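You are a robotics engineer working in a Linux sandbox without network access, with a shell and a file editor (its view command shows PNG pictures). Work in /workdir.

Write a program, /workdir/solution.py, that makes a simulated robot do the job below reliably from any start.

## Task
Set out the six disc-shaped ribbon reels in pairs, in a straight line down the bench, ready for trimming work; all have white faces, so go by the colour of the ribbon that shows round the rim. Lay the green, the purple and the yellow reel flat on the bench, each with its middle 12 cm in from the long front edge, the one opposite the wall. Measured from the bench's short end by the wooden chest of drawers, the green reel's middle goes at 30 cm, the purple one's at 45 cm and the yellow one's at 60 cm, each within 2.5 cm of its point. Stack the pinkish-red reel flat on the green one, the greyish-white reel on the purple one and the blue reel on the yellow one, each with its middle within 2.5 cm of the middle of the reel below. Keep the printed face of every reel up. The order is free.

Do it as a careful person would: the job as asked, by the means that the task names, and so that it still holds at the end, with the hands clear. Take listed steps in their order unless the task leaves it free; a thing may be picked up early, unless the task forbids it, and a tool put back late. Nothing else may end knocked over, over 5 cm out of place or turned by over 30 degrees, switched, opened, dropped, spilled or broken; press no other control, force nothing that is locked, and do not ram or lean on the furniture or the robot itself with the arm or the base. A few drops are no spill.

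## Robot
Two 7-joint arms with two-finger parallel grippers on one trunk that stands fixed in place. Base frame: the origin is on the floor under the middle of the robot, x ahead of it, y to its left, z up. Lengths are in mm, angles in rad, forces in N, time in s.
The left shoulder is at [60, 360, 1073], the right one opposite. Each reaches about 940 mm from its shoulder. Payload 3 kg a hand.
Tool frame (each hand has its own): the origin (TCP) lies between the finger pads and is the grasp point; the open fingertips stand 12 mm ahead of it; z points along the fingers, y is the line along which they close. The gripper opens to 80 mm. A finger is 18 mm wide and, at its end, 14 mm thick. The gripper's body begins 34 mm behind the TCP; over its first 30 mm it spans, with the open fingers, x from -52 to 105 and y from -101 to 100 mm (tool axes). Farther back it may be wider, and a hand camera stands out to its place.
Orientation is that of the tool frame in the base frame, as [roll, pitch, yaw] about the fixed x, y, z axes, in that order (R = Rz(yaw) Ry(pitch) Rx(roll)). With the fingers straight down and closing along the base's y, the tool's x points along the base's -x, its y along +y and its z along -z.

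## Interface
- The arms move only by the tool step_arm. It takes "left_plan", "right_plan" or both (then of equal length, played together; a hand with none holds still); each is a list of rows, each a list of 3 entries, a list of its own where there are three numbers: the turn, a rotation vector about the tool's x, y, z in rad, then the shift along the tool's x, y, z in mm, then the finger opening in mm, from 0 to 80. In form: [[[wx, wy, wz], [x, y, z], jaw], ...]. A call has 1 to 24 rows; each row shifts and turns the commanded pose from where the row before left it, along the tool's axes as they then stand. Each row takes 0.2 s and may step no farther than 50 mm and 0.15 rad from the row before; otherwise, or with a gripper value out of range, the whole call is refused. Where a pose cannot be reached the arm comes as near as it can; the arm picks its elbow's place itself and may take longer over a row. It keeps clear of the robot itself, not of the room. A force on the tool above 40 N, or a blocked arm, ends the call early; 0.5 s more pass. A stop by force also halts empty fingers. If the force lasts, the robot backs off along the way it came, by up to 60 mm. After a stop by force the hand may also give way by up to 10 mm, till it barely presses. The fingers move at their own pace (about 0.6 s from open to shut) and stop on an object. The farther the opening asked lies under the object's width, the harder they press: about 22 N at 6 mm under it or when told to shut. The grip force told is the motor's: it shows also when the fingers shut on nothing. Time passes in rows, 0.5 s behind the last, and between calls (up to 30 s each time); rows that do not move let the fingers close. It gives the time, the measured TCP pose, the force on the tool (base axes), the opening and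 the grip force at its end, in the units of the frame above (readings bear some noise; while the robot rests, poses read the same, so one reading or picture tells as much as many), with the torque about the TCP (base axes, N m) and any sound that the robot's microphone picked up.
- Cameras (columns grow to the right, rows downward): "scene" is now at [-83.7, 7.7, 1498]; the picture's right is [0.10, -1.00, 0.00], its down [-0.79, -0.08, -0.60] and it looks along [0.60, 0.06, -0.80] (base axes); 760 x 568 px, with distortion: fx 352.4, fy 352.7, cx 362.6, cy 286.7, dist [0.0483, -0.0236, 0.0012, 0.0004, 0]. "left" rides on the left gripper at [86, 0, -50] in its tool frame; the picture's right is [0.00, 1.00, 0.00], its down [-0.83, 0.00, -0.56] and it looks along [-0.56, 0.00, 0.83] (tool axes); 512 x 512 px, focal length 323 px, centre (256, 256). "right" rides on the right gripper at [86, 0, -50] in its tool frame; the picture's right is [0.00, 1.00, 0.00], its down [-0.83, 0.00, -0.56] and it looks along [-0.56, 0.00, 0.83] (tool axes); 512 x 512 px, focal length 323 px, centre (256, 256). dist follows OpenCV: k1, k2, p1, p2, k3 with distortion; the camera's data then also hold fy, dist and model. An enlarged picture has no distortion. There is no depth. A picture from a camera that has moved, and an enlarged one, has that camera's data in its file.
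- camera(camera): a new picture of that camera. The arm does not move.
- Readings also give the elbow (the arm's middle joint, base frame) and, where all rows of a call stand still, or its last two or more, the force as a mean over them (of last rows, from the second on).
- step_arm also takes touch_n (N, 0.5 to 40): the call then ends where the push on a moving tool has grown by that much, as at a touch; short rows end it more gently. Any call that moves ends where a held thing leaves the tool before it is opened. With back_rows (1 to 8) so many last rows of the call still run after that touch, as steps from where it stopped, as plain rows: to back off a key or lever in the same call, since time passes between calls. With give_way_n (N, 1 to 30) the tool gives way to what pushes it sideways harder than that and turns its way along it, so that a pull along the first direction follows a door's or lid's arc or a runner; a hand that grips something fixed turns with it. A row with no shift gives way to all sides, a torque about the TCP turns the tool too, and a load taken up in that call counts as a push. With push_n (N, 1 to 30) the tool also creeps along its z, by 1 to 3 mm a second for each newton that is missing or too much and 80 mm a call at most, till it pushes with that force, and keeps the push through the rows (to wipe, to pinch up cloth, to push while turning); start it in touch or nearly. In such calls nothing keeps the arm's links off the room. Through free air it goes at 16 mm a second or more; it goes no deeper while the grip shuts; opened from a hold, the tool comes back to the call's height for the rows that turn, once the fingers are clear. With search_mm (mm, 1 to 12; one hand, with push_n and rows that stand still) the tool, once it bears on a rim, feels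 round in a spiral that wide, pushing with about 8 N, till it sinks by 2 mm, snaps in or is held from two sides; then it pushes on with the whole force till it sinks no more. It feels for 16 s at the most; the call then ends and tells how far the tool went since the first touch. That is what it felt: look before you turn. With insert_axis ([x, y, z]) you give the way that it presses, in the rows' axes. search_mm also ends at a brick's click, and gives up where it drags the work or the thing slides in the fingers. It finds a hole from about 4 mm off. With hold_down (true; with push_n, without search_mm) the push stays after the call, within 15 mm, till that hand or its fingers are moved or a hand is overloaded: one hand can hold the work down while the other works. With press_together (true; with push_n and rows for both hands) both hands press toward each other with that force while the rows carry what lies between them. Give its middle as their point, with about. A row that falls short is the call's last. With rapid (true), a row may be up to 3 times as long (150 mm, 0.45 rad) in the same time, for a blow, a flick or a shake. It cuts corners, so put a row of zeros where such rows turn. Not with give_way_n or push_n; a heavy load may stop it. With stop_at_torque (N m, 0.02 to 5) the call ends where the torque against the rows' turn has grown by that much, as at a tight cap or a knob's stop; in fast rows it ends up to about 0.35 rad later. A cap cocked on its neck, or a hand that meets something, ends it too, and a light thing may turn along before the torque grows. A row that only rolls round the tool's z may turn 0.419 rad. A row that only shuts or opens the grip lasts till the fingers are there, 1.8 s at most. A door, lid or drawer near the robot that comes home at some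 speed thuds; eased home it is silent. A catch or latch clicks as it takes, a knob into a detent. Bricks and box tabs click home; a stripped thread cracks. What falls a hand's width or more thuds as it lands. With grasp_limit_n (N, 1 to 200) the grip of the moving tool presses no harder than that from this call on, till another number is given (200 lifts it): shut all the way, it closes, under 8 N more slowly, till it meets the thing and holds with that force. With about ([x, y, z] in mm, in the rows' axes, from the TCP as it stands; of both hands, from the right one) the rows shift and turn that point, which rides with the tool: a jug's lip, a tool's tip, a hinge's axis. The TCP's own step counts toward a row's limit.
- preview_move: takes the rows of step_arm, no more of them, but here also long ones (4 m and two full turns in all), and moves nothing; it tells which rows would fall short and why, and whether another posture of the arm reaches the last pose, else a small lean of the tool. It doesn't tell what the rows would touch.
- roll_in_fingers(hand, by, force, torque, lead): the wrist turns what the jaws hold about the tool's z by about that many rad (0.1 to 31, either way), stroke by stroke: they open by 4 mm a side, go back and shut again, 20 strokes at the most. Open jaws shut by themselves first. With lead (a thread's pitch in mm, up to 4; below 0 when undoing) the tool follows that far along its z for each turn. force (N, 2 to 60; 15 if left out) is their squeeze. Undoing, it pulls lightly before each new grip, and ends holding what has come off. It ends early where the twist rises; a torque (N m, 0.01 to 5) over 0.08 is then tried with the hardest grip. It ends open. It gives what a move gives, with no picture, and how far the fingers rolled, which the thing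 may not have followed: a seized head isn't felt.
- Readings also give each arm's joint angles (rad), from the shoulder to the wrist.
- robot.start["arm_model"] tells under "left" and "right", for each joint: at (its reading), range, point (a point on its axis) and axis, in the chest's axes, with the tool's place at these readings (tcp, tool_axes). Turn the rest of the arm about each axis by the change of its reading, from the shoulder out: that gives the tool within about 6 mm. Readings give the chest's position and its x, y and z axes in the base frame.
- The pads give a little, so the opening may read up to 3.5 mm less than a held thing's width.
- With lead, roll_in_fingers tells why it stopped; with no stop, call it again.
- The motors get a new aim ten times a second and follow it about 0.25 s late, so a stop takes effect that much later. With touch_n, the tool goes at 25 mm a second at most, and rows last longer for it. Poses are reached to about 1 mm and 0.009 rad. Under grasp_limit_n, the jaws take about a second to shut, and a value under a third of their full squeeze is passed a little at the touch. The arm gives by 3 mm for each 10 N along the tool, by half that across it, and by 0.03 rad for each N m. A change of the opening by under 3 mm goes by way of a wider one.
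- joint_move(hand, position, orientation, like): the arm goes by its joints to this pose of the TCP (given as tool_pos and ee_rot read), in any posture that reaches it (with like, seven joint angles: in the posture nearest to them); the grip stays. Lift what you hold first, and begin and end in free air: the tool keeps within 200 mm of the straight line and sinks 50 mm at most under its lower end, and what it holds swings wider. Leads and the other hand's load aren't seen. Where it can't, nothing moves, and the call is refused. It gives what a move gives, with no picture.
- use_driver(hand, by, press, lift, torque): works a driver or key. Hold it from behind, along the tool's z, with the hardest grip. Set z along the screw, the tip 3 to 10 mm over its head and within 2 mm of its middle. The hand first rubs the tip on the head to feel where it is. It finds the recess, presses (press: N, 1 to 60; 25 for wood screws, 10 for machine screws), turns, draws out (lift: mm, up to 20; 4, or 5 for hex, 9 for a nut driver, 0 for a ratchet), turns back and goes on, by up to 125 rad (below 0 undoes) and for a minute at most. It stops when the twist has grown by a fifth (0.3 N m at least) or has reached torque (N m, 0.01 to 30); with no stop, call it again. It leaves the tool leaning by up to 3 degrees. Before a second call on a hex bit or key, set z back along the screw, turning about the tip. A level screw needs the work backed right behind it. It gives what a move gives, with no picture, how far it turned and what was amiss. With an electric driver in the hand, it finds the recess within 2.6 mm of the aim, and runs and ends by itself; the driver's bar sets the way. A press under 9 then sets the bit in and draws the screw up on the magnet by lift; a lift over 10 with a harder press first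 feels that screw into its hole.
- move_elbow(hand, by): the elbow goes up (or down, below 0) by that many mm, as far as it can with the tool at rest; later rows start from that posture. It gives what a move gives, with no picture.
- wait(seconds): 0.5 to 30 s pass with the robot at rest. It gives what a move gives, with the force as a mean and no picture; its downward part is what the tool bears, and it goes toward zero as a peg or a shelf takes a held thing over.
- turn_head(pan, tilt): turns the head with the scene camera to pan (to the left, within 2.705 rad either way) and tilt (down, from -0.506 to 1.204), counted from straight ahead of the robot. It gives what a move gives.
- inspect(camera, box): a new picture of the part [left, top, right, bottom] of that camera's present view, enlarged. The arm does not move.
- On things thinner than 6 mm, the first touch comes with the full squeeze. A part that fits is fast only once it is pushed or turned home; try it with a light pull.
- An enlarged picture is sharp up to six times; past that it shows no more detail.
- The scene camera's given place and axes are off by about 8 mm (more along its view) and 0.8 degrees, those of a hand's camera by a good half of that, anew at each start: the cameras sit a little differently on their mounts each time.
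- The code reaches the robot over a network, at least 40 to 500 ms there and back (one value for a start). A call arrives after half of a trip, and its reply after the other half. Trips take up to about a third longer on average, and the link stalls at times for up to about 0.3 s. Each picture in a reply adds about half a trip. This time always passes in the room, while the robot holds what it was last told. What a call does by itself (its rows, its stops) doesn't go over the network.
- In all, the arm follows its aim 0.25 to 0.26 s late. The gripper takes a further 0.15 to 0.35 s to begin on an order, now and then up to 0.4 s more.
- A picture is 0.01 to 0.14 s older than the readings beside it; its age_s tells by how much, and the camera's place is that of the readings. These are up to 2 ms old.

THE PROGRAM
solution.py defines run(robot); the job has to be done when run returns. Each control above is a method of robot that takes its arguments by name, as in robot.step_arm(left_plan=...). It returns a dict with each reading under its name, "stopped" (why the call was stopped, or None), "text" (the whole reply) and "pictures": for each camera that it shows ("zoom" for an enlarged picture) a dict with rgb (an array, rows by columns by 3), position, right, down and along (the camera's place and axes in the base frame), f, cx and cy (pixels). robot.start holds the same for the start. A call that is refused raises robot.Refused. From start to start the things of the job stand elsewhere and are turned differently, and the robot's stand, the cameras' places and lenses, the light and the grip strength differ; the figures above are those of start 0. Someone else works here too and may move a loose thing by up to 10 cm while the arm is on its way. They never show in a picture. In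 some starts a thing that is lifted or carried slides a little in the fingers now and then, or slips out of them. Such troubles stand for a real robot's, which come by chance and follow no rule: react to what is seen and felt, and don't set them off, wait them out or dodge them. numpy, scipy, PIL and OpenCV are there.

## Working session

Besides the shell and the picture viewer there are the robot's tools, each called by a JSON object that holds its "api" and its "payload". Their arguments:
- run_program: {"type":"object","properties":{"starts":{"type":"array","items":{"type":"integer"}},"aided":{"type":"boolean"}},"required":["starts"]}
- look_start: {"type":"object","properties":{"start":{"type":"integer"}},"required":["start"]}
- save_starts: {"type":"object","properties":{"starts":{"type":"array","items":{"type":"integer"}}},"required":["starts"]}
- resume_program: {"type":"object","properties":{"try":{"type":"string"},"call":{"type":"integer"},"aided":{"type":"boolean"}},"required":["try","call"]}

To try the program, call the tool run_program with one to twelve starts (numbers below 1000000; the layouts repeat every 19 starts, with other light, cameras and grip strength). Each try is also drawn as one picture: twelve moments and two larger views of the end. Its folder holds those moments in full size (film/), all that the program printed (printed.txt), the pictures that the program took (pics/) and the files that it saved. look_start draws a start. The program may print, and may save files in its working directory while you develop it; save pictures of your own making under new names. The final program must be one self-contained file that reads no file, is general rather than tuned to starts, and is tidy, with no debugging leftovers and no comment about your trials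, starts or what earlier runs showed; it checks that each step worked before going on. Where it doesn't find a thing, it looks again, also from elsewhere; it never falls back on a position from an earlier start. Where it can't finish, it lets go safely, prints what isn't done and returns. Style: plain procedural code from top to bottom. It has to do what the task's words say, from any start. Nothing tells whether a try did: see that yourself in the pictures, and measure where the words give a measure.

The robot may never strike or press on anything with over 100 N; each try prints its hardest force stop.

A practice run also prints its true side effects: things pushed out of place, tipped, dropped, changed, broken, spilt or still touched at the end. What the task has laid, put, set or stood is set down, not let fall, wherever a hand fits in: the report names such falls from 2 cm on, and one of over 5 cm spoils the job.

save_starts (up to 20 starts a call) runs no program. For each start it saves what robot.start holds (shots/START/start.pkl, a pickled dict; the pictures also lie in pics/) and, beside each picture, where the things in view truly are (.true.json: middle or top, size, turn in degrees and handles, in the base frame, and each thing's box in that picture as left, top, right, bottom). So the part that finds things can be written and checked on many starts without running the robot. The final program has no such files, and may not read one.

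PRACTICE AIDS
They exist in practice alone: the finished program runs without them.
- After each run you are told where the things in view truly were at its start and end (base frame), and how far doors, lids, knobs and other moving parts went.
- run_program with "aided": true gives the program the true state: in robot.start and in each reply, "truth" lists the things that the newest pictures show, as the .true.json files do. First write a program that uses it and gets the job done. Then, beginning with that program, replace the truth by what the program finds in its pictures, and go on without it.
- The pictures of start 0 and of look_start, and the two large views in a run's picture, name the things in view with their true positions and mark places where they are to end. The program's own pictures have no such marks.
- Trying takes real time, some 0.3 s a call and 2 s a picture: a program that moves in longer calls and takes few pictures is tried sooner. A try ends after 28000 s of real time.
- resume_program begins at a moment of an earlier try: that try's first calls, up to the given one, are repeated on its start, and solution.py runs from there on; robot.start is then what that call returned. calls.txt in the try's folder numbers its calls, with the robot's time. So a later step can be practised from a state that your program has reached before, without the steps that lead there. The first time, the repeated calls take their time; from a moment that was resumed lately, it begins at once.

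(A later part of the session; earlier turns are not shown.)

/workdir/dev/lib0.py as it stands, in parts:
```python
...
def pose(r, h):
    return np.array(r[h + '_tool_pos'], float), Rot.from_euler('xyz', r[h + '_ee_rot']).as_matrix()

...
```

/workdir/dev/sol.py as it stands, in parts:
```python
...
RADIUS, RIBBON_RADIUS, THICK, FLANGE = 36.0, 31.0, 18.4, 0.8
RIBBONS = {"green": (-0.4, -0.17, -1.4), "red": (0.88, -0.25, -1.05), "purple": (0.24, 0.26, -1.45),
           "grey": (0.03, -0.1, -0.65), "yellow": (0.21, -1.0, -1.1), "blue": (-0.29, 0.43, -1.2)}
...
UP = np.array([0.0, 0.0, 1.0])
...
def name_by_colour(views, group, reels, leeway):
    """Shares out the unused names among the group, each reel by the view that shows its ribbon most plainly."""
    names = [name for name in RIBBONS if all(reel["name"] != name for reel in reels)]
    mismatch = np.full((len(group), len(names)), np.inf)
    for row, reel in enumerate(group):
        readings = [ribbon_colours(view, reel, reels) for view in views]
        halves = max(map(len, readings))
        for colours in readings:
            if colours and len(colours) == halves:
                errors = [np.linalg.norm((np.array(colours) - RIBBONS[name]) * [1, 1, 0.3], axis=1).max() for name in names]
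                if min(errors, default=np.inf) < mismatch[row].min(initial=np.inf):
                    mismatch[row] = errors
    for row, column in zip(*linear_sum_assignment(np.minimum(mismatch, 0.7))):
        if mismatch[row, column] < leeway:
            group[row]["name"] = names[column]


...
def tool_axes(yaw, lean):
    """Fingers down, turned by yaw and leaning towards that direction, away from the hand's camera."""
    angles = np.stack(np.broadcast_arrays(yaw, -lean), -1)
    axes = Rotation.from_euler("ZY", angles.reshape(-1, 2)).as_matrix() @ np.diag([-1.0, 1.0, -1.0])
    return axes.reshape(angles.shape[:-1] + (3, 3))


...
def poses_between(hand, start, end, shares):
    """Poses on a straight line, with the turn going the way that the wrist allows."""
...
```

```bash
cd /workdir && sed -n 330,660p dev/sol.py
```

```text
    return apart(upper["centre"], lower["centre"]) < span and upper["centre"][2] > lower["centre"][2] + 4


def reels_from(job, views, faces):
    """The reels with these faces and those that lie beneath them, named where the colour is plain.

    A covered reel is looked for where the last survey found one, else right under the raised face.
    """
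    tops = [dict(face, name=None) for face in distinct(faces)]
    name_by_colour(views, tops, tops, 0.48)
    beneath = [dict(reel, name=None) for reel in job.reels if any(covers(top, reel) for top in tops)
               and reel["name"] not in [None] + [top["name"] for top in tops]]
    for top in tops:
        if is_raised(job, top) and not any(covers(top, other) for other in tops + beneath):
            support = np.r_[top["centre"][:2] - 150 * top["normal"][:2], job.bench + THICK]
            beneath.append(dict(top, name=None, centre=support, normal=UP))
    name_by_colour(views, beneath, tops + beneath, 0.35)
    return tops + beneath


def all_accounted_for(reels):
    plain = [reel for reel in reels if reel["support"] > WELL_SEEN
             and (reel["name"] or any(covers(other, reel) for other in reels))]
    return len(plain) >= len(RIBBONS)


# ---------------------------------------------------------------- moving the arms

def shoulder(hand):
    return np.array([60.0, 360.0 * SIDES[hand], 1073.0])


def bearing(hand, point):
    return np.arctan2(*(point - shoulder(hand))[1::-1])


def tool_axes(yaw, lean):
    """Fingers down, turned by yaw and leaning towards that direction, away from the hand's camera."""
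    angles = np.stack(np.broadcast_arrays(yaw, -lean), -1)
    axes = Rotation.from_euler("ZY", angles.reshape(-1, 2)).as_matrix() @ np.diag([-1.0, 1.0, -1.0])
    return axes.reshape(angles.shape[:-1] + (3, 3))


def tilt_to(normal):
    return Rotation.align_vectors([normal], [UP])[0].as_matrix() if normal[2] < 1 else np.eye(3)


def yaw_of(hand, position, axes):
    """The tool's yaw, counted so that it lies within the wrist's range."""
    middle = bearing(hand, position) - SIDES[hand] * np.pi / 4
    return middle + (np.arctan2(-axes[0, 1], axes[1, 1]) - middle + np.pi) % (2 * np.pi) - np.pi


def measured(job, hand):
    return (np.array(job.reply[hand + "_tool_pos"], float),
            Rotation.from_euler("xyz", job.reply[hand + "_ee_rot"]).as_matrix())


def poses_between(hand, start, end, shares):
    """Poses on a straight line, with the turn going the way that the wrist allows."""
    yaws = np.array([yaw_of(hand, *start), yaw_of(hand, *end)])
    first, last = (Rotation.from_rotvec(-yaw * UP) * Rotation.from_matrix(pose[1]) for yaw, pose in zip(yaws, (start, end)))
    tilts = first * Rotation.from_rotvec(np.outer(shares, (first.inv() * last).as_rotvec()))
    turns = Rotation.from_rotvec(np.outer(np.interp(shares, (0, 1), yaws), UP))
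    return start[0] + np.outer(shares, end[0] - start[0]), (turns * tilts).as_matrix()


def rows_along(hand, start, end, shares, jaw):
    """The rows that lead the tool through the poses at these shares of its way."""
    rows, (here, frame) = [], start
    for there, turned in zip(*poses_between(hand, start, end, shares)):
        turn = Rotation.from_matrix(frame.T @ turned).as_rotvec()
        rows.append([turn.tolist(), (frame.T @ (there - here)).tolist(), jaw])
        here, frame = there, turned
    return rows


def move(job, hand, position, axes, jaw=OPEN, step=45, rest=0, **options):
    """Moves the tool straight to a pose and rests there for some rows; tells whether it got there."""
    start, end = job.aim[hand], (np.array(position, float), axes)
    path = Rotation.from_matrix(poses_between(hand, start, end, np.linspace(0, 1, 9))[1])
    turn = 8 * (path[:-1].inv() * path[1:]).magnitude().max()
    count = max(np.linalg.norm(end[0] - start[0]) / step, turn / 0.135)
    pace = np.r_[0.5, np.ones(int(np.ceil(count))), 0.4] if count > 1 else np.ones(1)
    rows = rows_along(hand, start, end, np.cumsum(pace) / pace.sum(), jaw) + [[[0, 0, 0], [0, 0, 0], jaw]] * rest
    for first in range(0, len(rows), 24):
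        job.reply = job.robot.step_arm(**{hand + "_plan": rows[first:first + 24]}, **options)
        hindered = job.reply["stopped"] or "out of reach" in job.reply["text"]
        if hindered:
            break
    arrived = not hindered and np.linalg.norm(measured(job, hand)[0] - end[0]) < 15
    job.aim[hand] = end if arrived else measured(job, hand)
    return arrived


def shift(job, hand, by, **options):
    position, axes = job.aim[hand]
    return move(job, hand, position + by, axes, **options)


def settle_on(job, hand, position, jaw=OPEN):
    """Takes out the arm's remaining error; tells whether the tool is then at the position."""
    for _ in range(3):
        error = position - measured(job, hand)[0]
        if not 1 < np.linalg.norm(error) < 15 or not shift(job, hand, error, jaw=jaw, rest=1):
            break
    return np.linalg.norm(position - measured(job, hand)[0]) < 3


def staging_point(hand, point):
    """A place in free air, above a point on the bench and nearer to the arm's shoulder."""
    return point + 150 * UP - 90 * unit((point - shoulder(hand)) * [1, 1, 0])


def park(job, hand):
    """Takes an empty hand off the bench and out of the scene camera's view, and brings the elbow back up."""
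    if job.aim[hand][0][2] < job.bench + 100:
        shift(job, hand, 45 * UP, step=15)
        move(job, hand, staging_point(hand, job.aim[hand][0]) - 45 * UP, job.aim[hand][1])
    home = [380.0, 600.0 * SIDES[hand], float(job.bench) + 240]
    if not move(job, hand, home, tool_axes(0, 0)):
        move(job, hand, home, job.aim[hand][1])
    with suppress(job.robot.Refused):
        job.reply = job.robot.joint_move(hand=hand, position=home, orientation=[np.pi, 0, np.pi], like=PARKED_JOINTS)
        job.aim[hand] = measured(job, hand)


# ---------------------------------------------------------------- looking

def camera_view(job, camera):
    return make_view(job.robot.camera(camera=camera)["pictures"][camera], job.fix[camera])


def scene_views(job):
    """Enlarged, overlapping pictures of the searched area."""
    views = []
    for sideways in (-370, 0, 370):
        pixels = project(job.overview, plane_grid(AREA_MIDDLE + (10, sideways, -20), UP, (251, 271), 10))
        box = np.clip([pixels.min((0, 1)), pixels.max((0, 1))], 0, job.overview["rgb"].shape[1::-1])
        reply = job.robot.inspect(camera="scene", box=box.astype(int).ravel().tolist())
        views.append(make_view(reply["pictures"]["zoom"], job.fix["scene"]))
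    return views


def hand_views(job):
    """Slanting pictures of the bench from several places along its front."""
    views = []
    for hand, side in SIDES.items():
        for sideways in (380, 110):
            move(job, hand, (job.corner[0] - 50, side * sideways, job.bench + 210), tool_axes(0, 0.2), rest=2)
            views.append(camera_view(job, hand))
        park(job, hand)
    return views


def survey(job):
    """Finds the reels with the scene camera, then if need be with the hands' cameras, then also leaning ones."""
    def credible(faces):
        return [face for face in faces if face["support"] > 0.85 or from_clutter(job, face["centre"][None])[0] > 0]

    views, faces = [], []
    for take_views in (scene_views, hand_views):
        for view in take_views(job):
            views.append(view)
            faces += credible(flat_faces(job, view, AREA_MIDDLE, AREA_HALF))
        reels = reels_from(job, views, faces)
        if all_accounted_for(reels):
            return reels
    for view in views:
        searched = [face["centre"] for face in faces if face["support"] > 0.9]
        for seed in ring_peaks(view, np.r_[AREA_MIDDLE[:2], job.bench + 1.5 * THICK], UP, AREA_HALF, 15):
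            fresh = all(apart(along_sight(view, seed, place), place) > 35 for place in searched)
            if fresh and from_clutter(job, seed[None])[0] > -RADIUS:
                searched.append(seed)
                faces += credible(leaning_faces(job, view, seed))
    return reels_from(job, views, faces)


def look_closely(job, hand, reel):
    """The reel's face as the hand's camera shows it now; None if it isn't where it was seen."""
    def same(faces):
        return [face for face in faces if face["support"] > 0.6 and
                apart(along_sight(reel["view"], face["centre"], reel["centre"]), reel["centre"]) < 14]

    view = camera_view(job, hand)
    if reel["normal"][2] == 1:
        faces = flat_faces(job, view, reel["centre"], (110, 110))
    else:
        faces = faces_in(view, reel["centre"], (90, 90), 12, reel["normal"])
    faces = same(faces) or same(leaning_faces(job, view, reel["centre"]))
    return faces[0] if faces else None


# ---------------------------------------------------------------- measuring cameras and bench

def adjust_camera(faces, owners, places, freedom):
    """Finds a camera's mounting error and the places, all on one level, of the faces that it saw."""
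    def moved(x):
        return places + np.c_[x[8:].reshape(-1, 2), np.full(len(places), x[7])]

    def errors(x):
        return [rim_errors(corrected(face["view"], x[:7]), face["rim"], moved(x)[owner], UP)
                for face, owner in zip(faces, owners)]

    priors = np.r_[8, 8, 14, 0.016, 0.016, 0.016, 0.4, np.full(1 + 2 * len(places), freedom)]
    x = np.zeros(len(priors))
    for loss in ("soft_l1", "cauchy"):
        x = least_squares(lambda x: np.concatenate([0.4 * e for e in errors(x)] + [x / priors]), x,
                          loss=loss, f_scale=0.6, x_scale=priors, max_nfev=25).x
    return x[:7], moved(x), np.array([np.median(np.abs(e)) < 0.8 for e in errors(x)])


def rough_faces(views, middle=AREA_MIDDLE, half=AREA_HALF):
    """The faces that uncalibrated cameras show: a deep search finds their level, a shallow one the faint faces."""
    found, level = [[] for _ in views], middle[2]
    for depth in (AREA_DEPTH, 4):
        found = [distinct(faces + faces_in(view, np.r_[middle[:2], level], half, depth))
                 for view, faces in zip(views, found)]
        if any(found):
            level = np.median([face["centre"][2] for faces in found for face in faces])
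    return [dict(face, centre=along_sight(face["view"], face["centre"], level * UP))
            for faces in found for face in faces if abs(face["centre"][2] - level) < 25]


def separate(places):
    """One place for each reel."""
    return [place for index, place in enumerate(places) if all(apart(place, other) > 35 for other in places[:index])]


def calibrate_hand(job, hand, near):
    """Calibrates a hand's camera on the reels around a place; gives their exact places, or none if it fails."""
    views = []
    for turn, lean, offset in CALIBRATION_VIEWS:
        axes = tool_axes(bearing(hand, near) + turn, lean)
        if not move(job, hand, near - axes @ offset, axes, rest=2) and job.reply["stopped"]:
            break
        views.append(camera_view(job, hand))
    park(job, hand)
    faces = [face for face in rough_faces(views, near, (230, 230)) if face["support"] > 0.8]
    if not faces:
        return []
    places = np.array(separate([face["centre"] for face in faces]))
    owners = [apart(places, face["centre"]).argmin() for face in faces]
    job.fix[hand], places, fits = adjust_camera(faces, owners, places, 50)
    sightings = np.bincount(owners, fits)
    return list(places[sightings >= 2]) if sightings.max() >= 5 else []


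def calibrate_scene(job, places):
    """Calibrates the scene camera on reels whose places are known; tells whether enough of them fit."""
    places = np.array([np.r_[place[:2], job.bench + THICK] for place in separate(places)])
    faces, owners = [], []
    for face in rough_faces(scene_views(job)):
        distances = apart(places, along_sight(face["view"], face["centre"], places[0]))
        if distances.min() < 45:
            faces.append(face)
            owners.append(distances.argmin())
    if len(set(owners)) < 3:
        return False
    fix, _, fits = adjust_camera(faces, owners, places, 0.7)
    if len(set(np.array(owners)[fits])) < 3:
        return False
    job.fix["scene"] = fix
    return True


def calibrate(job):
    """Calibrates both hands' cameras and by them the scene camera, and finds the bench's height."""
    seeds = [face["centre"] for face in rough_faces(scene_views(job)) or rough_faces(hand_views(job))]
    if not seeds:
        return False
    job.bench, places = seeds[0][2] - THICK, []
    for hand in SIDES:
        found = calibrate_hand(job, hand, min(seeds, key=lambda seed: apart(seed, shoulder(hand))))
        if not found:
            return False
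        places += found
    job.bench = np.mean(places, axis=0)[2] - THICK
    if calibrate_scene(job, places):
        return True
    faces = [face for view in hand_views(job) for face in flat_faces(job, view, AREA_MIDDLE, AREA_HALF)]
    return calibrate_scene(job, [face["centre"] for face in distinct(faces)] + places)


def edge_map(job, views, reels):
    """The bench from above: a grid on its top, and where that shows an edge which is no reel's."""
    grid = plane_grid(np.r_[AREA_MIDDLE[:2], job.bench], UP, AREA_HALF, MAP_CELL)
    edges, shown = np.zeros((2, *grid.shape[:2]), bool)
    for view in views:
        pixels = project(view, grid)
        tones = 45 * np.log(sample(view, pixels) + 10)
        edges |= (cv2.Canny(tones.astype(np.uint8), 14, 22) > 0) & in_picture(view, pixels)
        shown |= in_picture(view, pixels)
    for reel in reels:
        for place in (reel["centre"], along_sight(views[0], reel["centre"], job.bench * UP)):
            edges &= apart(grid, place) > RADIUS + 12
    return grid, edges | ~shown


def measure_bench(job):
    """Finds the bench's front corner by the chest of drawers, and where other things stand on it."""
    job.reels = reels = survey(job)
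    if len(reels) < 3:
        return False
    grid, edges = edge_map(job, scene_views(job), reels)
    x, y = grid[..., 0], grid[..., 1]
    middle = np.median([reel["centre"] for reel in reels], axis=0)
    front = np.where(edges & (x < middle[0]), x, 0).max(0)
    shown = (front > 0) & (np.abs(y[0] - middle[1] + 150) < 400)
    if shown.sum() < 200:
        return False
    slope, offset = siegelslopes(front[shown], y[0, shown])
    job.inward, job.lengthwise = unit(np.array([[1, -slope, 0], [slope, 1, 0]]))
    origin = np.array([offset, 0, job.bench])
    inward, lengthwise = (grid - origin) @ job.inward, (grid - origin) @ job.lengthwise
    beyond_reels = y < min(reel["centre"][1] for reel in reels)
    ends = np.where(edges & beyond_reels & (inward > 15) & (inward < 200), lengthwise, -np.inf).max(1)
    ends = ends[np.isfinite(ends)]
    straight = np.mean(np.abs(front - slope * y[0] - offset)[shown] < 4) > 0.7
    if not straight or len(ends) < 40 or np.mean(np.abs(ends - np.median(ends)) < 4) < 0.7:
        return False
    job.corner = origin + np.median(ends) * job.lengthwise
    taken = np.maximum.accumulate(edges & (inward > 15) & (lengthwise > np.median(ends) + 10), axis=0)
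    taken = median_filter(taken, (1, 11))
    job.clutter = MAP_CELL * (distance_transform_edt(~taken) - distance_transform_edt(taken))
    return True


def bench_point(job, from_front, from_end):
    """The centre of the face of a reel that lies on the bench there."""
    return job.corner + from_front * job.inward + from_end * job.lengthwise + THICK * UP
```

```bash
cd /workdir && sed -n 660,1000p dev/sol.py; cat dev/hook.py; cat dev/show.sh
```

```text
    return job.corner + from_front * job.inward + from_end * job.lengthwise + THICK * UP


# ---------------------------------------------------------------- planning

def from_clutter(job, points):
    """Distance on the level from the other things on the bench; below zero among them."""
    cells = (points[..., :2] - AREA_MIDDLE[:2] + AREA_HALF) / MAP_CELL
    return map_coordinates(job.clutter, np.moveaxis(cells, -1, 0), order=1, mode="nearest")


def pose_costs(job, hand, positions, axes, reels):
    """How near poses come to the end of the arm's reach and to other things; infinite where they fail."""
    wrist = positions - HAND_LENGTH * axes[..., 2] - shoulder(hand)
    along = (wrist * axes[..., 2]).sum(-1)
    spare = ARM_LENGTH - np.hypot(np.sqrt((wrist ** 2).sum(-1) - along ** 2) - WRIST_OFFSET, along)
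    points = positions[..., None, :] + HAND_OUTLINE @ np.swapaxes(axes, -1, -2)
    height = points[..., 2] - job.bench
    gap = np.full(spare.shape, np.inf)
    for reel in reels:
        above = (points - reel["centre"]) @ reel["normal"]
        gap = np.minimum(gap, np.maximum(apart(points, reel["centre"]) - RADIUS, above).min(-1))
    # The other things' heights are unknown; they are taken to rise steeply from their outline.
    outside = from_clutter(job, points)
    room = np.maximum(outside, outside + (height - 45) / 3).min(-1)
    cost = 2 * np.maximum(30 - spare, 0) + 4 * np.maximum(12 - gap, 0) + 2 * np.maximum(12 - room, 0)
    steep = axes[..., 2, 2] < -0.75
    return np.where((spare > 4) & (gap > 2) & (height.min(-1) > 0.5) & steep, cost, np.inf)


def grip_options(job, hand, centre, normal, reels):
    """The tool's axes, relative to a reel there, for every lean and turn, and what each costs."""
    lean, turn = np.meshgrid(LEANS, SIDES[hand] * TURNS, indexing="ij")
    axes = tool_axes(bearing(hand, centre) + turn, lean)
    cost = pose_costs(job, hand, centre - GRIP_DEPTH * normal, tilt_to(normal) @ axes, reels)
    cost += 30 * np.abs(lean) + 4 * np.abs(turn) + 15 * job.misses * job.random.random(cost.shape)
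    return axes, np.where((lean == 0) | (np.sign(lean) * np.cos(turn) > 0.6), cost, np.inf)


def plan_carry(job, reel, target, others):
    """The hand, and its axes at both ends, that best take a reel to a target; None if neither can."""
    plans = []
    for hand in SIDES:
        pick_axes, pick = grip_options(job, hand, reel["centre"], reel["normal"], others)
        place_axes, place = grip_options(job, hand, target, UP, others)
        total = pick.min(1) + place.min(1)
        plans += [SimpleNamespace(cost=total[lean], hand=hand, reel=reel, target=target, others=others,
                                  pick=pick_axes[lean, pick[lean].argmin()],
                                  place=place_axes[lean, place[lean].argmin()])
                  for lean in np.flatnonzero(np.isfinite(total))]
    plans.sort(key=lambda plan: plan.cost)
    return next((plan for plan in plans[:5] if within_reach(job, plan)), None)


def within_reach(job, plan):
    """Asks the robot whether the arm can follow the plan all the way."""
    hand, centre, normal = plan.hand, plan.reel["centre"], plan.reel["normal"]
    approach = [staging_point(hand, centre), centre + FIRST_LOOK * normal, centre]
    stops = [job.aim[hand], *[(point, tilt_to(normal) @ plan.pick) for point in approach],
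             *plan_route(job, plan), (plan.target, plan.place)]
    rows = [row for leg in zip(stops, stops[1:]) for row in rows_along(hand, *leg, np.arange(1, 4) / 3, OPEN)]
    return "fall short" not in job.robot.preview_move(**{hand + "_plan": rows})["text"]


def plan_route(job, plan):
    """Poses for a low carry that stays over the bench and, where it can, goes round the other reels."""
    height = job.bench + CARRY_HEIGHT + THICK - GRIP_DEPTH
    start, end = ((np.r_[point[:2], height], axes) for point, axes in
                  ((plan.reel["centre"], plan.pick), (plan.target, plan.place)))
    routes = []
    for position, axes in zip(*poses_between(plan.hand, start, end, np.array([0.25, 0.5, 0.75]))):
        for detour in [np.zeros(3), *np.multiply.outer((30, 60, 100, 140), spokes(UP, 8)).reshape(-1, 3)]:
            route = [start, (position + detour, axes), end]
            legs = [poses_between(plan.hand, *leg, np.linspace(0, 1, 12)) for leg in (route[:2], route[1:])]
            points, frames = (np.concatenate(part) for part in zip(*legs))
            cost = 0.1 * apart(points[1:], points[:-1]).sum()
            cost += 5 * max(RADIUS + 15 - ((points - job.corner) @ job.inward).min(), 0)
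            rise = 0
            for other in plan.others:
                distance = apart(points, other["centre"]).min()
                cost += 2 * max(2 * RADIUS + 15 - distance, 0) * (apart(other["centre"], plan.target) > RADIUS)
                if distance < 2 * RADIUS + 20:
                    top = other["centre"][2] + RADIUS * np.linalg.norm(other["normal"][:2])
                    rise = max(rise, top + 11 - job.bench - CARRY_HEIGHT)
            cost += np.minimum(pose_costs(job, plan.hand, points + rise * UP, frames, plan.others), 500).mean()
            routes.append((cost, [(position + rise * UP, axes) for position, axes in route]))
    return min(routes, key=lambda route: route[0])[1]


def goal_of(job, name):
    return next(bench_point(job, FROM_FRONT, from_end) for *pair, from_end in PAIRS if name in pair)


def target_of(job, name, named):
    """Where a reel's face belongs; None for an upper reel whose partner isn't in place."""
    lower = next(pair[0] for pair in PAIRS if name in pair)
    if name == lower:
        return goal_of(job, name)
    return named[lower]["centre"] + THICK * UP if in_place(job, lower, named) else None


def in_place(job, name, named):
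    target = target_of(job, name, named)
    return (name in named and target is not None and named[name]["normal"][2] == 1
            and np.linalg.norm(named[name]["centre"] - target) < TOLERANCE)


def unfinished(job, reels):
    named = {reel["name"]: reel for reel in reels}
    return [name for pair in PAIRS for name in pair[:2] if not in_place(job, name, named)]


def spare_spots(job, reel, reels, keep_clear):
    """Free places on the bench for a reel, the handiest first."""
    spots = np.array([bench_point(job, x, y) for x in range(70, 200, 30) for y in range(90, 1000, 30)])
    goal = goal_of(job, reel["name"]) if reel["name"] else reel["centre"]
    free = from_clutter(job, spots) > RADIUS + 30
    for place in [goal, keep_clear] + [other["centre"] for other in reels]:
        free &= apart(spots, place) > 105
    cost = apart(spots, goal) + 0.5 * apart(spots, reel["centre"])
    cost += 100 * np.any([apart(spots, goal_of(job, pair[0])) < 105 for pair in PAIRS], axis=0)
    return spots[free][cost[free].argsort()]


def helpful_moves(job, reels):
    """Moves (reel, target) that would further the job, in the order in which they should be tried."""
    def aside(group, keep_clear):
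        return [(reel, spot) for reel in group for spot in spare_spots(job, reel, reels, keep_clear)]

    def near(place, distance, reel):
        return [other for other in movable if other is not reel and apart(other["centre"], place) < distance]

    named, todo = {reel["name"]: reel for reel in reels}, unfinished(job, reels)
    movable = [reel for reel in reels if not any(covers(other, reel) for other in reels)
               and (reel["name"] in todo or not reel["name"] and from_clutter(job, reel["centre"][None])[0] > 20)]
    moves = []
    for reel in movable:
        if is_raised(job, reel):
            moves += aside([reel], reel["centre"])
    for name in todo:
        reel, target = named.get(name), target_of(job, name, named)
        if target is not None and any(other is reel for other in movable):
            in_the_way = near(target, 2 * RADIUS + 15, reel)
            if in_the_way:
                moves += aside(in_the_way, target)
            else:
                moves += [(reel, target)] + aside([reel] + near(reel["centre"], 100, reel), target)
    for reel in movable:
        if not reel["name"]:
            moves += aside([reel], reel["centre"])
    return moves


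def next_plan(job, reels):
    for reel, target in helpful_moves(job, reels):
        plan = plan_carry(job, reel, target, [other for other in reels if other is not reel])
        if plan:
            return plan
    return None


# ---------------------------------------------------------------- handling a reel

def holding(job, hand):
    return abs(job.reply[hand + "_gripper_width"] - 2 * RADIUS + 1.5) < 3.5


def pick_up(job, plan):
    """Lines the fingers up on the reel by the hand's camera and grips it; tells whether it is held."""
    hand = plan.hand
    if not move(job, hand, staging_point(hand, plan.reel["centre"]), tilt_to(plan.reel["normal"]) @ plan.pick):
        return False
    for height in (FIRST_LOOK, HOVER, HOVER, HOVER):
        centre, normal = plan.reel["centre"], plan.reel["normal"]
        hover = centre + (height - GRIP_DEPTH) * normal
        arrived = move(job, hand, hover, tilt_to(normal) @ plan.pick, rest=1, touch_n=6)
        seen = arrived and (height > HOVER or settle_on(job, hand, hover)) and look_closely(job, hand, plan.reel)
        if not seen:
            return False
        plan.reel = seen
        if height == HOVER and np.linalg.norm(seen["centre"] - centre) < 2.5 and seen["normal"] @ normal > 0.997:
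            grip = seen["centre"] - GRIP_DEPTH * normal
            shift(job, hand, grip - measured(job, hand)[0], touch_n=4)
            if (measured(job, hand)[0] - grip) @ normal > 4:
                return False
            shift(job, hand, np.zeros(3), jaw=SHUT)
            return holding(job, hand)
    return False


def follow(job, hand, route):
    """Carries the held reel through the poses; tells whether it came along."""
    for position, axes in route:
        if not (move(job, hand, position, axes, jaw=SHUT, step=22) and holding(job, hand)):
            return False
    return True


def lower_to_touch(job, hand):
    """Lowers the held reel until it rests on something; gives the height of its face as it was gripped."""
    lowest = job.bench + THICK - GRIP_DEPTH - 6
    shift(job, hand, (lowest - measured(job, hand)[0][2]) * UP, jaw=SHUT, touch_n=3)
    return measured(job, hand)[0][2] + GRIP_DEPTH


def let_go(job, hand):
    shift(job, hand, np.zeros(3), jaw=OPEN)
    park(job, hand)


def carry(job, plan):
    """Takes a reel to its target, or back if something else is there; tells whether it could be gripped."""
    hand = plan.hand
    gripped, resting = pick_up(job, plan), False
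    if gripped:
        route = plan_route(job, plan)
        if follow(job, hand, route):
            settle_on(job, hand, route[-1][0], jaw=SHUT)
            resting = holding(job, hand) and lower_to_touch(job, hand) < plan.target[2] + 13
            if holding(job, hand) and not resting:
                follow(job, hand, route[::-1])
        if holding(job, hand) and not resting:
            lower_to_touch(job, hand)
    let_go(job, hand)
    return gripped


# ---------------------------------------------------------------- the job

def prepare(job):
    """Clears the view, calibrates the cameras and measures the bench; tells whether that worked."""
    for hand in SIDES:
        park(job, hand)
    for pan, tilt in ((0.0, 0.72), (-0.15, 0.8), (0.15, 0.64)):
        job.fix = {camera: np.zeros(7) for camera in ("scene", *SIDES)}
        job.robot.turn_head(pan=pan, tilt=tilt)
        job.overview = camera_view(job, "scene")
        if calibrate(job) and measure_bench(job):
            return True
    return False


def set_out(job):
    """Moves one reel at a time and looks at the result; gives the reels that aren't in place in the end."""
    idle = 0
    for _ in range(MOST_MOVES):
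        if not unfinished(job, job.reels) or idle == 3:
            break
        plan = next_plan(job, job.reels)
        idle = 0 if plan else idle + 1
        if plan:
            job.misses = 0 if carry(job, plan) else job.misses + 1
        job.reels = survey(job)
    return unfinished(job, job.reels)


def run(robot):
    job = SimpleNamespace(robot=robot, reply=robot.start, reels=[], misses=0, random=np.random.default_rng(0),
                          bench=AREA_MIDDLE[2] - THICK, corner=AREA_MIDDLE - (200, 0, 0), clutter=np.ones((1, 1)))
    job.aim = {hand: measured(job, hand) for hand in SIDES}
    try:
        if not prepare(job):
            print("Not done: the reels and the bench could not be measured, so nothing was moved.")
            return
        left_over = set_out(job)
    except robot.Refused as refusal:
        for hand in SIDES:
            if holding(job, hand):
                lower_to_touch(job, hand)
            let_go(job, hand)
        print(f"Not done: the robot refused a call ({refusal}), and the reels may not be in place.")
        return
    if left_over:
        print("Not done: these reels are not in place: " + ", ".join(left_over))
    else:
        print("Done: all three pairs are in place.")


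# ---- development log
import json as _json, time as _time
_LOG = open("log.txt", "w")
def _say(job, *a):
    print(f"{job.reply.get('t', 0):6.0f}", *a, file=_LOG, flush=True)
def _r(v): return np.round(v, 1).tolist()
def _desc(r): return f"{r.get('name')}{_r(r['centre'])}" + (f" n{np.round(r['normal'][:2], 2).tolist()}" if r['normal'][2] < 1 else "") + (f" s{r['support']:.2f}" if r['support'] < 0.9 else "")
def _wrap(name, text):
    f = globals()[name]
    def g(job, *a, **k):
        t0 = _time.process_time()
        out = f(job, *a, **k)
        t = text(job, out, *a)
        if t is not None: _say(job, name, t, f"[{_time.process_time() - t0:.0f}s]" if _time.process_time() - t0 > 4 else "")
        return out
    globals()[name] = g
_wrap("survey", lambda job, out: " ".join(map(_desc, out)))
_wrap("hand_views", lambda job, out: "")
_wrap("calibrate_hand", lambda job, out, hand, near: f"{hand} {_r(out)}")
_wrap("calibrate", lambda job, out: f"{out} bench {job.bench:.1f}")
_wrap("measure_bench", lambda job, out: f"{out} {_r(job.corner)}")
_wrap("next_plan", lambda job, p, reels: p and f"{p.hand} {_desc(p.reel)} -> {_r(p.target)} cost {p.cost:.0f} lean {np.degrees(np.arccos(min(1, -p.pick[2, 2]))):.0f} yaw {np.degrees(yaw_of(p.hand, p.reel['centre'], p.pick)):.0f} {np.degrees(yaw_of(p.hand, p.target, p.place)):.0f}" or "none")
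_wrap("look_closely", lambda job, out, hand, reel: _desc(out) if out else "NONE")
_wrap("settle_on", lambda job, out, hand, p: None if out else f"FAIL {_r(measured(job, hand)[0] - p)}")
_wrap("pick_up", lambda job, out, p: f"{out} w {job.reply[p.hand + '_gripper_width']} z {job.reply[p.hand + '_tool_pos'][2]} q {job.reply[p.hand + '_joint angles']}")
_wrap("lower_to_touch", lambda job, out, hand: f"{out:.1f} w {job.reply[hand + '_gripper_width']}")
_wrap("move", lambda job, out, hand, *a: None if out or "changed" in (job.reply["stopped"] or "") else "STOP " + (job.reply["stopped"] or "short " + str([l for l in job.reply["text"].split("\n") if "reach" in l]))[:190])
_wrap("calibrate_scene", lambda job, out, places: f"{out} {np.round(job.fix['scene'], 3).tolist()}")
_within = within_reach
def within_reach(job, plan):
    robot = job.robot
    def spy(**k):
        r = robot.preview_move(**k)
        if "fall short" in r["text"] or not _seen: _seen.append(1); _say(job, "PREVIEW", plan.hand, f"cost {plan.cost:.0f} lean {np.degrees(np.arccos(min(1, -plan.pick[2, 2]))):.0f}", r["text"][:260])
        return r
    job.robot = SimpleNamespace(preview_move=spy)
    try: return _within(job, plan)
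    finally: job.robot = robot
_seen = []
_wrap("park", lambda job, out, hand: None if np.abs(np.array(job.reply[hand + "_joint angles"]) - PARKED_JOINTS).max() < 0.15 else f"POSTURE {hand} {job.reply[hand + '_joint angles']}")
#!/bin/bash
grep -vE "look_closely None\[[^n]*$|hand_views|pick_up True|lower_to_touch (79|81)[5-9]\.. w (69|70|71)" $1/log.txt | sed -E 's/([0-9]{2})\.[0-9]([],])/\1\2/g; s/, 79[6-9]\]/]/g; s/ +/ /g' | cut -c1-${2:-230}
```

```bash
cd /workdir && awk 'length>120 {print FILENAME": "FNR": "length}' dev/sol.py; python3 -m pyflakes dev/sol.py 2>&1 | head; python3 - <<'E'
import ast,re
src=open('/workdir/dev/sol.py').read()
t=ast.parse(src)
names=[n.name for n in t.body if isinstance(n,ast.FunctionDef)]
for n in t.body:
    if isinstance(n,ast.Assign):
        for x in ast.walk(n.targets[0]):
            if isinstance(x,ast.Name): names.append(x.id)
    if isinstance(n,(ast.Import,ast.ImportFrom)):
        for a in n.names: names.append(a.asname or a.name)
for n in names:
    c=len(re.findall(r'\b'+n+r'\b',src))
    if c<2: print('unused',n)
E
```

```text
dev/sol.py: 316: 124
dev/sol.py: 391: 124
python3.13: No module named pyflakes
unused run
```

```bash
cd /workdir && python3 - <<'E'
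p='/workdir/dev/sol.py'
s=open(p).read()
def rep(a,b):
    global s
    assert s.count(a)==1,(a,s.count(a))
    s=s.replace(a,b)
rep('''                errors = [np.linalg.norm((np.array(colours) - RIBBONS[name]) * [1, 1, 0.3], axis=1).max() for name in names]
''','''                errors = [np.linalg.norm((np.array(colours) - RIBBONS[name]) * [1, 1, 0.3], axis=1).max()
                          for name in names]
''')
rep('''    first, last = (Rotation.from_rotvec(-yaw * UP) * Rotation.from_matrix(pose[1]) for yaw, pose in zip(yaws, (start, end)))
''','''    first, last = Rotation.from_rotvec(np.outer(-yaws, UP)) * Rotation.from_matrix([start[1], end[1]])
''')
rep('''            support = np.r_[top["centre"][:2] - 150 * top["normal"][:2], job.bench + THICK]
            beneath.append(dict(top, name=None, centre=support, normal=UP))
''','''            below = np.r_[top["centre"][:2] - 150 * top["normal"][:2], job.bench + THICK]
            beneath.append(dict(top, name=None, centre=below, normal=UP))
''')
open(p,'w').write(s)
E
OMP_NUM_THREADS=1 python3 - <<'E'
import sys; sys.path.insert(0,'/workdir/dev')
import sol, numpy as np
a=(np.array([500,100,900.]),sol.tool_axes(0.3,0.2)); b=(np.array([600,200,900.]),sol.tool_axes(-1.3,0.4))
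p,f=sol.poses_between('left',a,b,np.array([0,0.5,1.]))
print(np.abs(f[0]-a[1]).max(),np.abs(f[2]-b[1]).max())
E
cp dev/sol.py solution.py; ls runs | tail -5; head -30 runs/017_start7/calls.txt
```

```text
2.220446049250313e-16 2.498001805406602e-16
015_start7
016_start7
017_start1
017_start31
017_start7
1 3.1 s step_arm
2 4.6 s joint_move
3 8.0 s step_arm
4 9.6 s joint_move
5 11.0 s turn_head
6 11.3 s camera
7 11.7 s inspect
8 12.1 s inspect
9 12.5 s inspect
10 19.7 s step_arm
11 20.0 s camera
12 22.3 s step_arm
13 22.5 s camera
14 25.6 s step_arm
15 25.9 s camera
16 28.5 s step_arm
17 28.8 s camera
18 31.9 s step_arm
19 32.2 s camera
20 35.3 s step_arm
21 35.5 s camera
22 38.0 s step_arm
23 38.3 s camera
24 41.4 s step_arm
25 41.6 s camera
26 44.9 s step_arm
27 46.7 s joint_move
28 57.8 s step_arm
29 58.0 s camera
30 60.3 s step_arm
```

{"api": "run_program", "payload": {"starts": [100,101]}}

```text
start 100: the program ran to its end; ended at 410 s after 221 calls; force stops 0; side effects: none; picture: runs/018_start100/film.png
truly, at the start (base frame, mm): ribbon reel middle [686.0, -116.0, 789.0], turned 87.0 degrees; bench front strip top [720.0, 400.0, 780.0], turned -90.0 degrees; ribbon reel middle [677.0, 242.0, 789.0], turned -17.0 degrees; ribbon reel middle [797.0, 213.0, 789.0], turned -176.0 degrees; ribbon reel middle [808.0, 73.0, 789.0], turned -18.0 degrees; ribbon reel middle [680.0, 350.0, 789.0], turned -90.0 degrees; ribbon reel middle [789.0, 333.0, 789.0], turned 132.0 degrees; iron heat dial middle [905.0, -300.0, 865.0], turned to 0.0 degrees (shut 0.0, open 270.0); iron middle [905.0, -285.0, 862.0], turned -90.0 degrees; sewing pedal middle [921.0, 20.0, 810.0], turned to -0.0 degrees (shut 0.0, open 10.0); silicone iron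 rest middle [905.0, -276.0, 783.0], turned -90.0 degrees; foot control middle [930.0, 20.0, 791.0], turned -90.0 degrees
truly, at the end (base frame, mm): ribbon reel middle [710.0, -201.0, 789.0], turned 76.0 degrees; bench front strip top [720.0, 400.0, 780.0], turned -90.0 degrees; ribbon reel middle [710.0, -49.0, 789.0], turned -29.0 degrees; ribbon reel middle [711.0, 103.0, 789.0], turned 174.0 degrees; ribbon reel middle [712.0, -201.0, 808.0], turned -38.0 degrees; ribbon reel middle [710.0, -48.0, 808.0], turned -111.0 degrees; ribbon reel middle [712.0, 105.0, 808.0], turned 112.0 degrees
truly, parts that move: iron heat dial turns from 0 (shut) to 270 (open) degrees: 0 at the start, 0 to 0 on the way, 0 at the end; sewing pedal turns from 0 (shut) to 10 (open) degrees: -0 at the start, -0 to -0 on the way, -0 at the end; front machine stitch dial turns from 0 (shut) to 180 (open) degrees: 0 at the start, 0 to 0 on the way, 0 at the end; front machine stitch length dial turns from 0 (shut) to 120 (open) degrees: 40 at the start, 40 to 40 on the way, 40 at the end; front machine reverse lever slides from 0 (shut) to 13 (open) mm: -0 at the start, -0 to -0 on the way, -0 at the end; front machine power switch turns from 0 (shut) to 24 (open) degrees: -0 at the start, -0 to -0 on the way, -0 at the end; tweezers leg turns from 0 (shut) to 3 (open) degrees: -0 at the start, -0 to -0 on the way, -0 at the end; front machine handwheel turns from 0 (shut) to 360 (open) degrees: -0 at the start, -0 to -0 on the way, -0 at the end
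Done: all three pairs are in place.

start 101: the program ran to its end; ended at 364 s after 194 calls; force stops 0; side effects: none; picture: runs/018_start101/film.png
truly, at the start (base frame, mm): ribbon reel middle [689.0, -256.0, 789.0], turned -66.0 degrees; bench front strip top [720.0, 400.0, 780.0], turned -90.0 degrees; ribbon reel middle [670.0, 230.0, 789.0], turned -90.0 degrees; ribbon reel middle [789.0, 200.0, 789.0], turned -48.0 degrees; ribbon reel middle [812.0, 70.0, 789.0], turned 90.0 degrees; ribbon reel middle [668.0, 346.0, 789.0], turned 17.0 degrees; ribbon reel middle [794.0, 315.0, 789.0], turned 171.0 degrees; iron heat dial middle [905.0, -300.0, 865.0], turned to 0.0 degrees (shut 0.0, open 270.0); iron middle [905.0, -285.0, 862.0], turned -90.0 degrees; silicone iron rest middle [905.0, -276.0, 783.0], turned -90.0 degrees
truly, at the end (base frame, mm): ribbon reel middle [711.0, -199.0, 789.0], turned -62.0 degrees; bench front strip top [720.0, 400.0, 780.0], turned -90.0 degrees; ribbon reel middle [707.0, -51.0, 789.0], turned -110.0 degrees; ribbon reel middle [709.0, 100.0, 789.0], turned -57.0 degrees; ribbon reel middle [712.0, -201.0, 808.0], turned 70.0 degrees; ribbon reel middle [706.0, -51.0, 808.0], turned -14.0 degrees; ribbon reel middle [707.0, 99.0, 808.0], turned 153.0 degrees
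truly, parts that move: iron heat dial turns from 0 (shut) to 270 (open) degrees: 0 at the start, 0 to 0 on the way, 0 at the end; front machine stitch dial turns from 0 (shut) to 180 (open) degrees: 0 at the start, 0 to 0 on the way, 0 at the end; front machine stitch length dial turns from 0 (shut) to 120 (open) degrees: 40 at the start, 40 to 40 on the way, 40 at the end; front machine reverse lever slides from 0 (shut) to 13 (open) mm: -0 at the start, -0 to -0 on the way, -0 at the end; sewing pedal turns from 0 (shut) to 10 (open) degrees: -0 at the start, -0 to -0 on the way, -0 at the end; front machine power switch turns from 0 (shut) to 24 (open) degrees: -0 at the start, -0 to -0 on the way, -0 at the end; tweezers leg turns from 0 (shut) to 3 (open) degrees: -0 at the start, -0 to -0 on the way, -0 at the end; front machine handwheel turns from 0 (shut) to 360 (open) degrees: -0 at the start, -0 to -0 on the way, -0 at the end
Done: all three pairs are in place.
```

View /workdir/runs/018_start100/film.png

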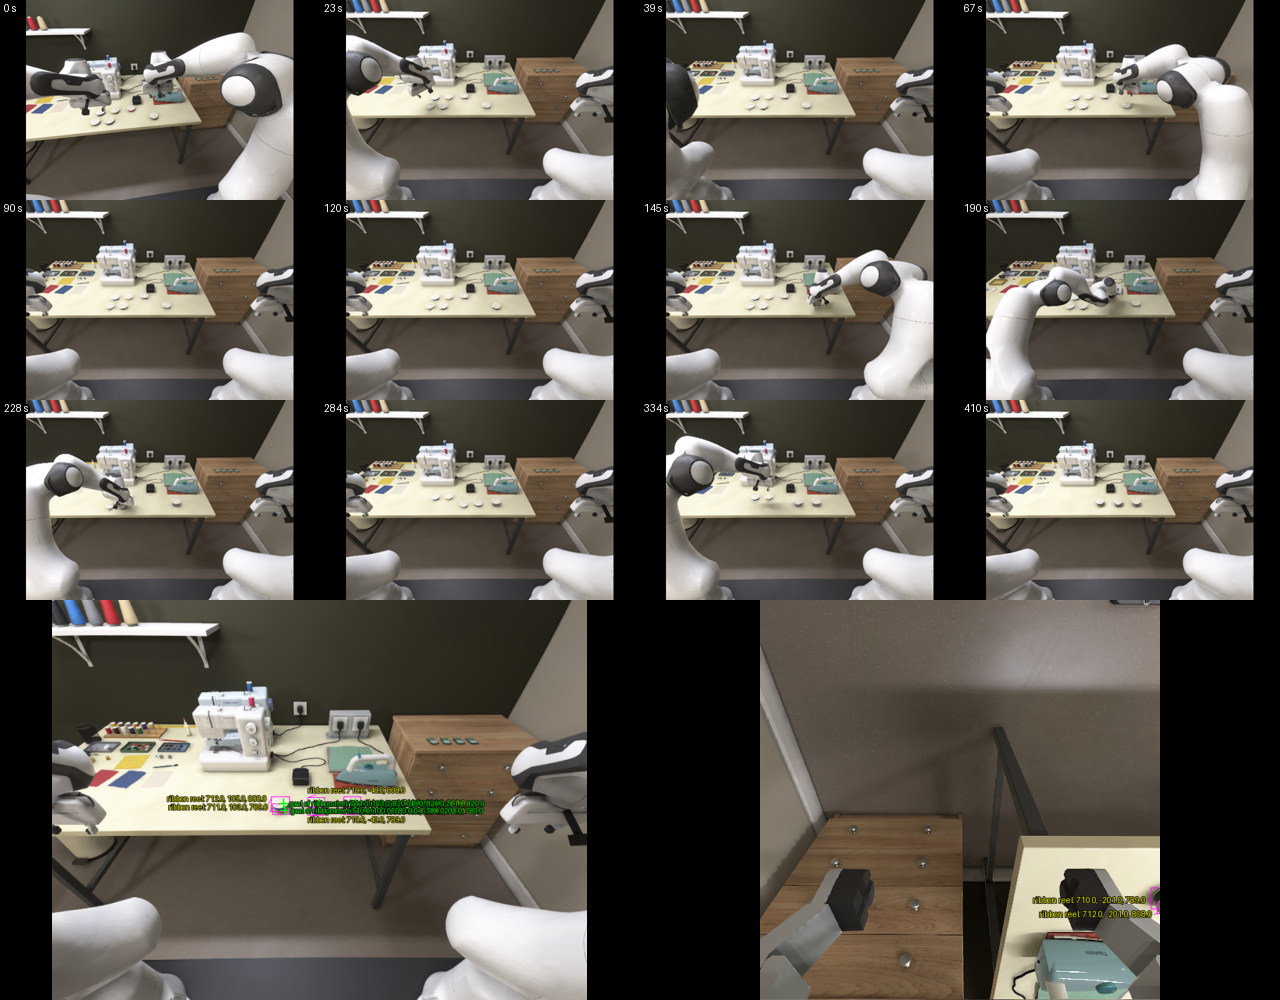

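```bash
cd /workdir && cat dev/sol.py dev/hook.py > solution.py
```

```text
(no output)
```

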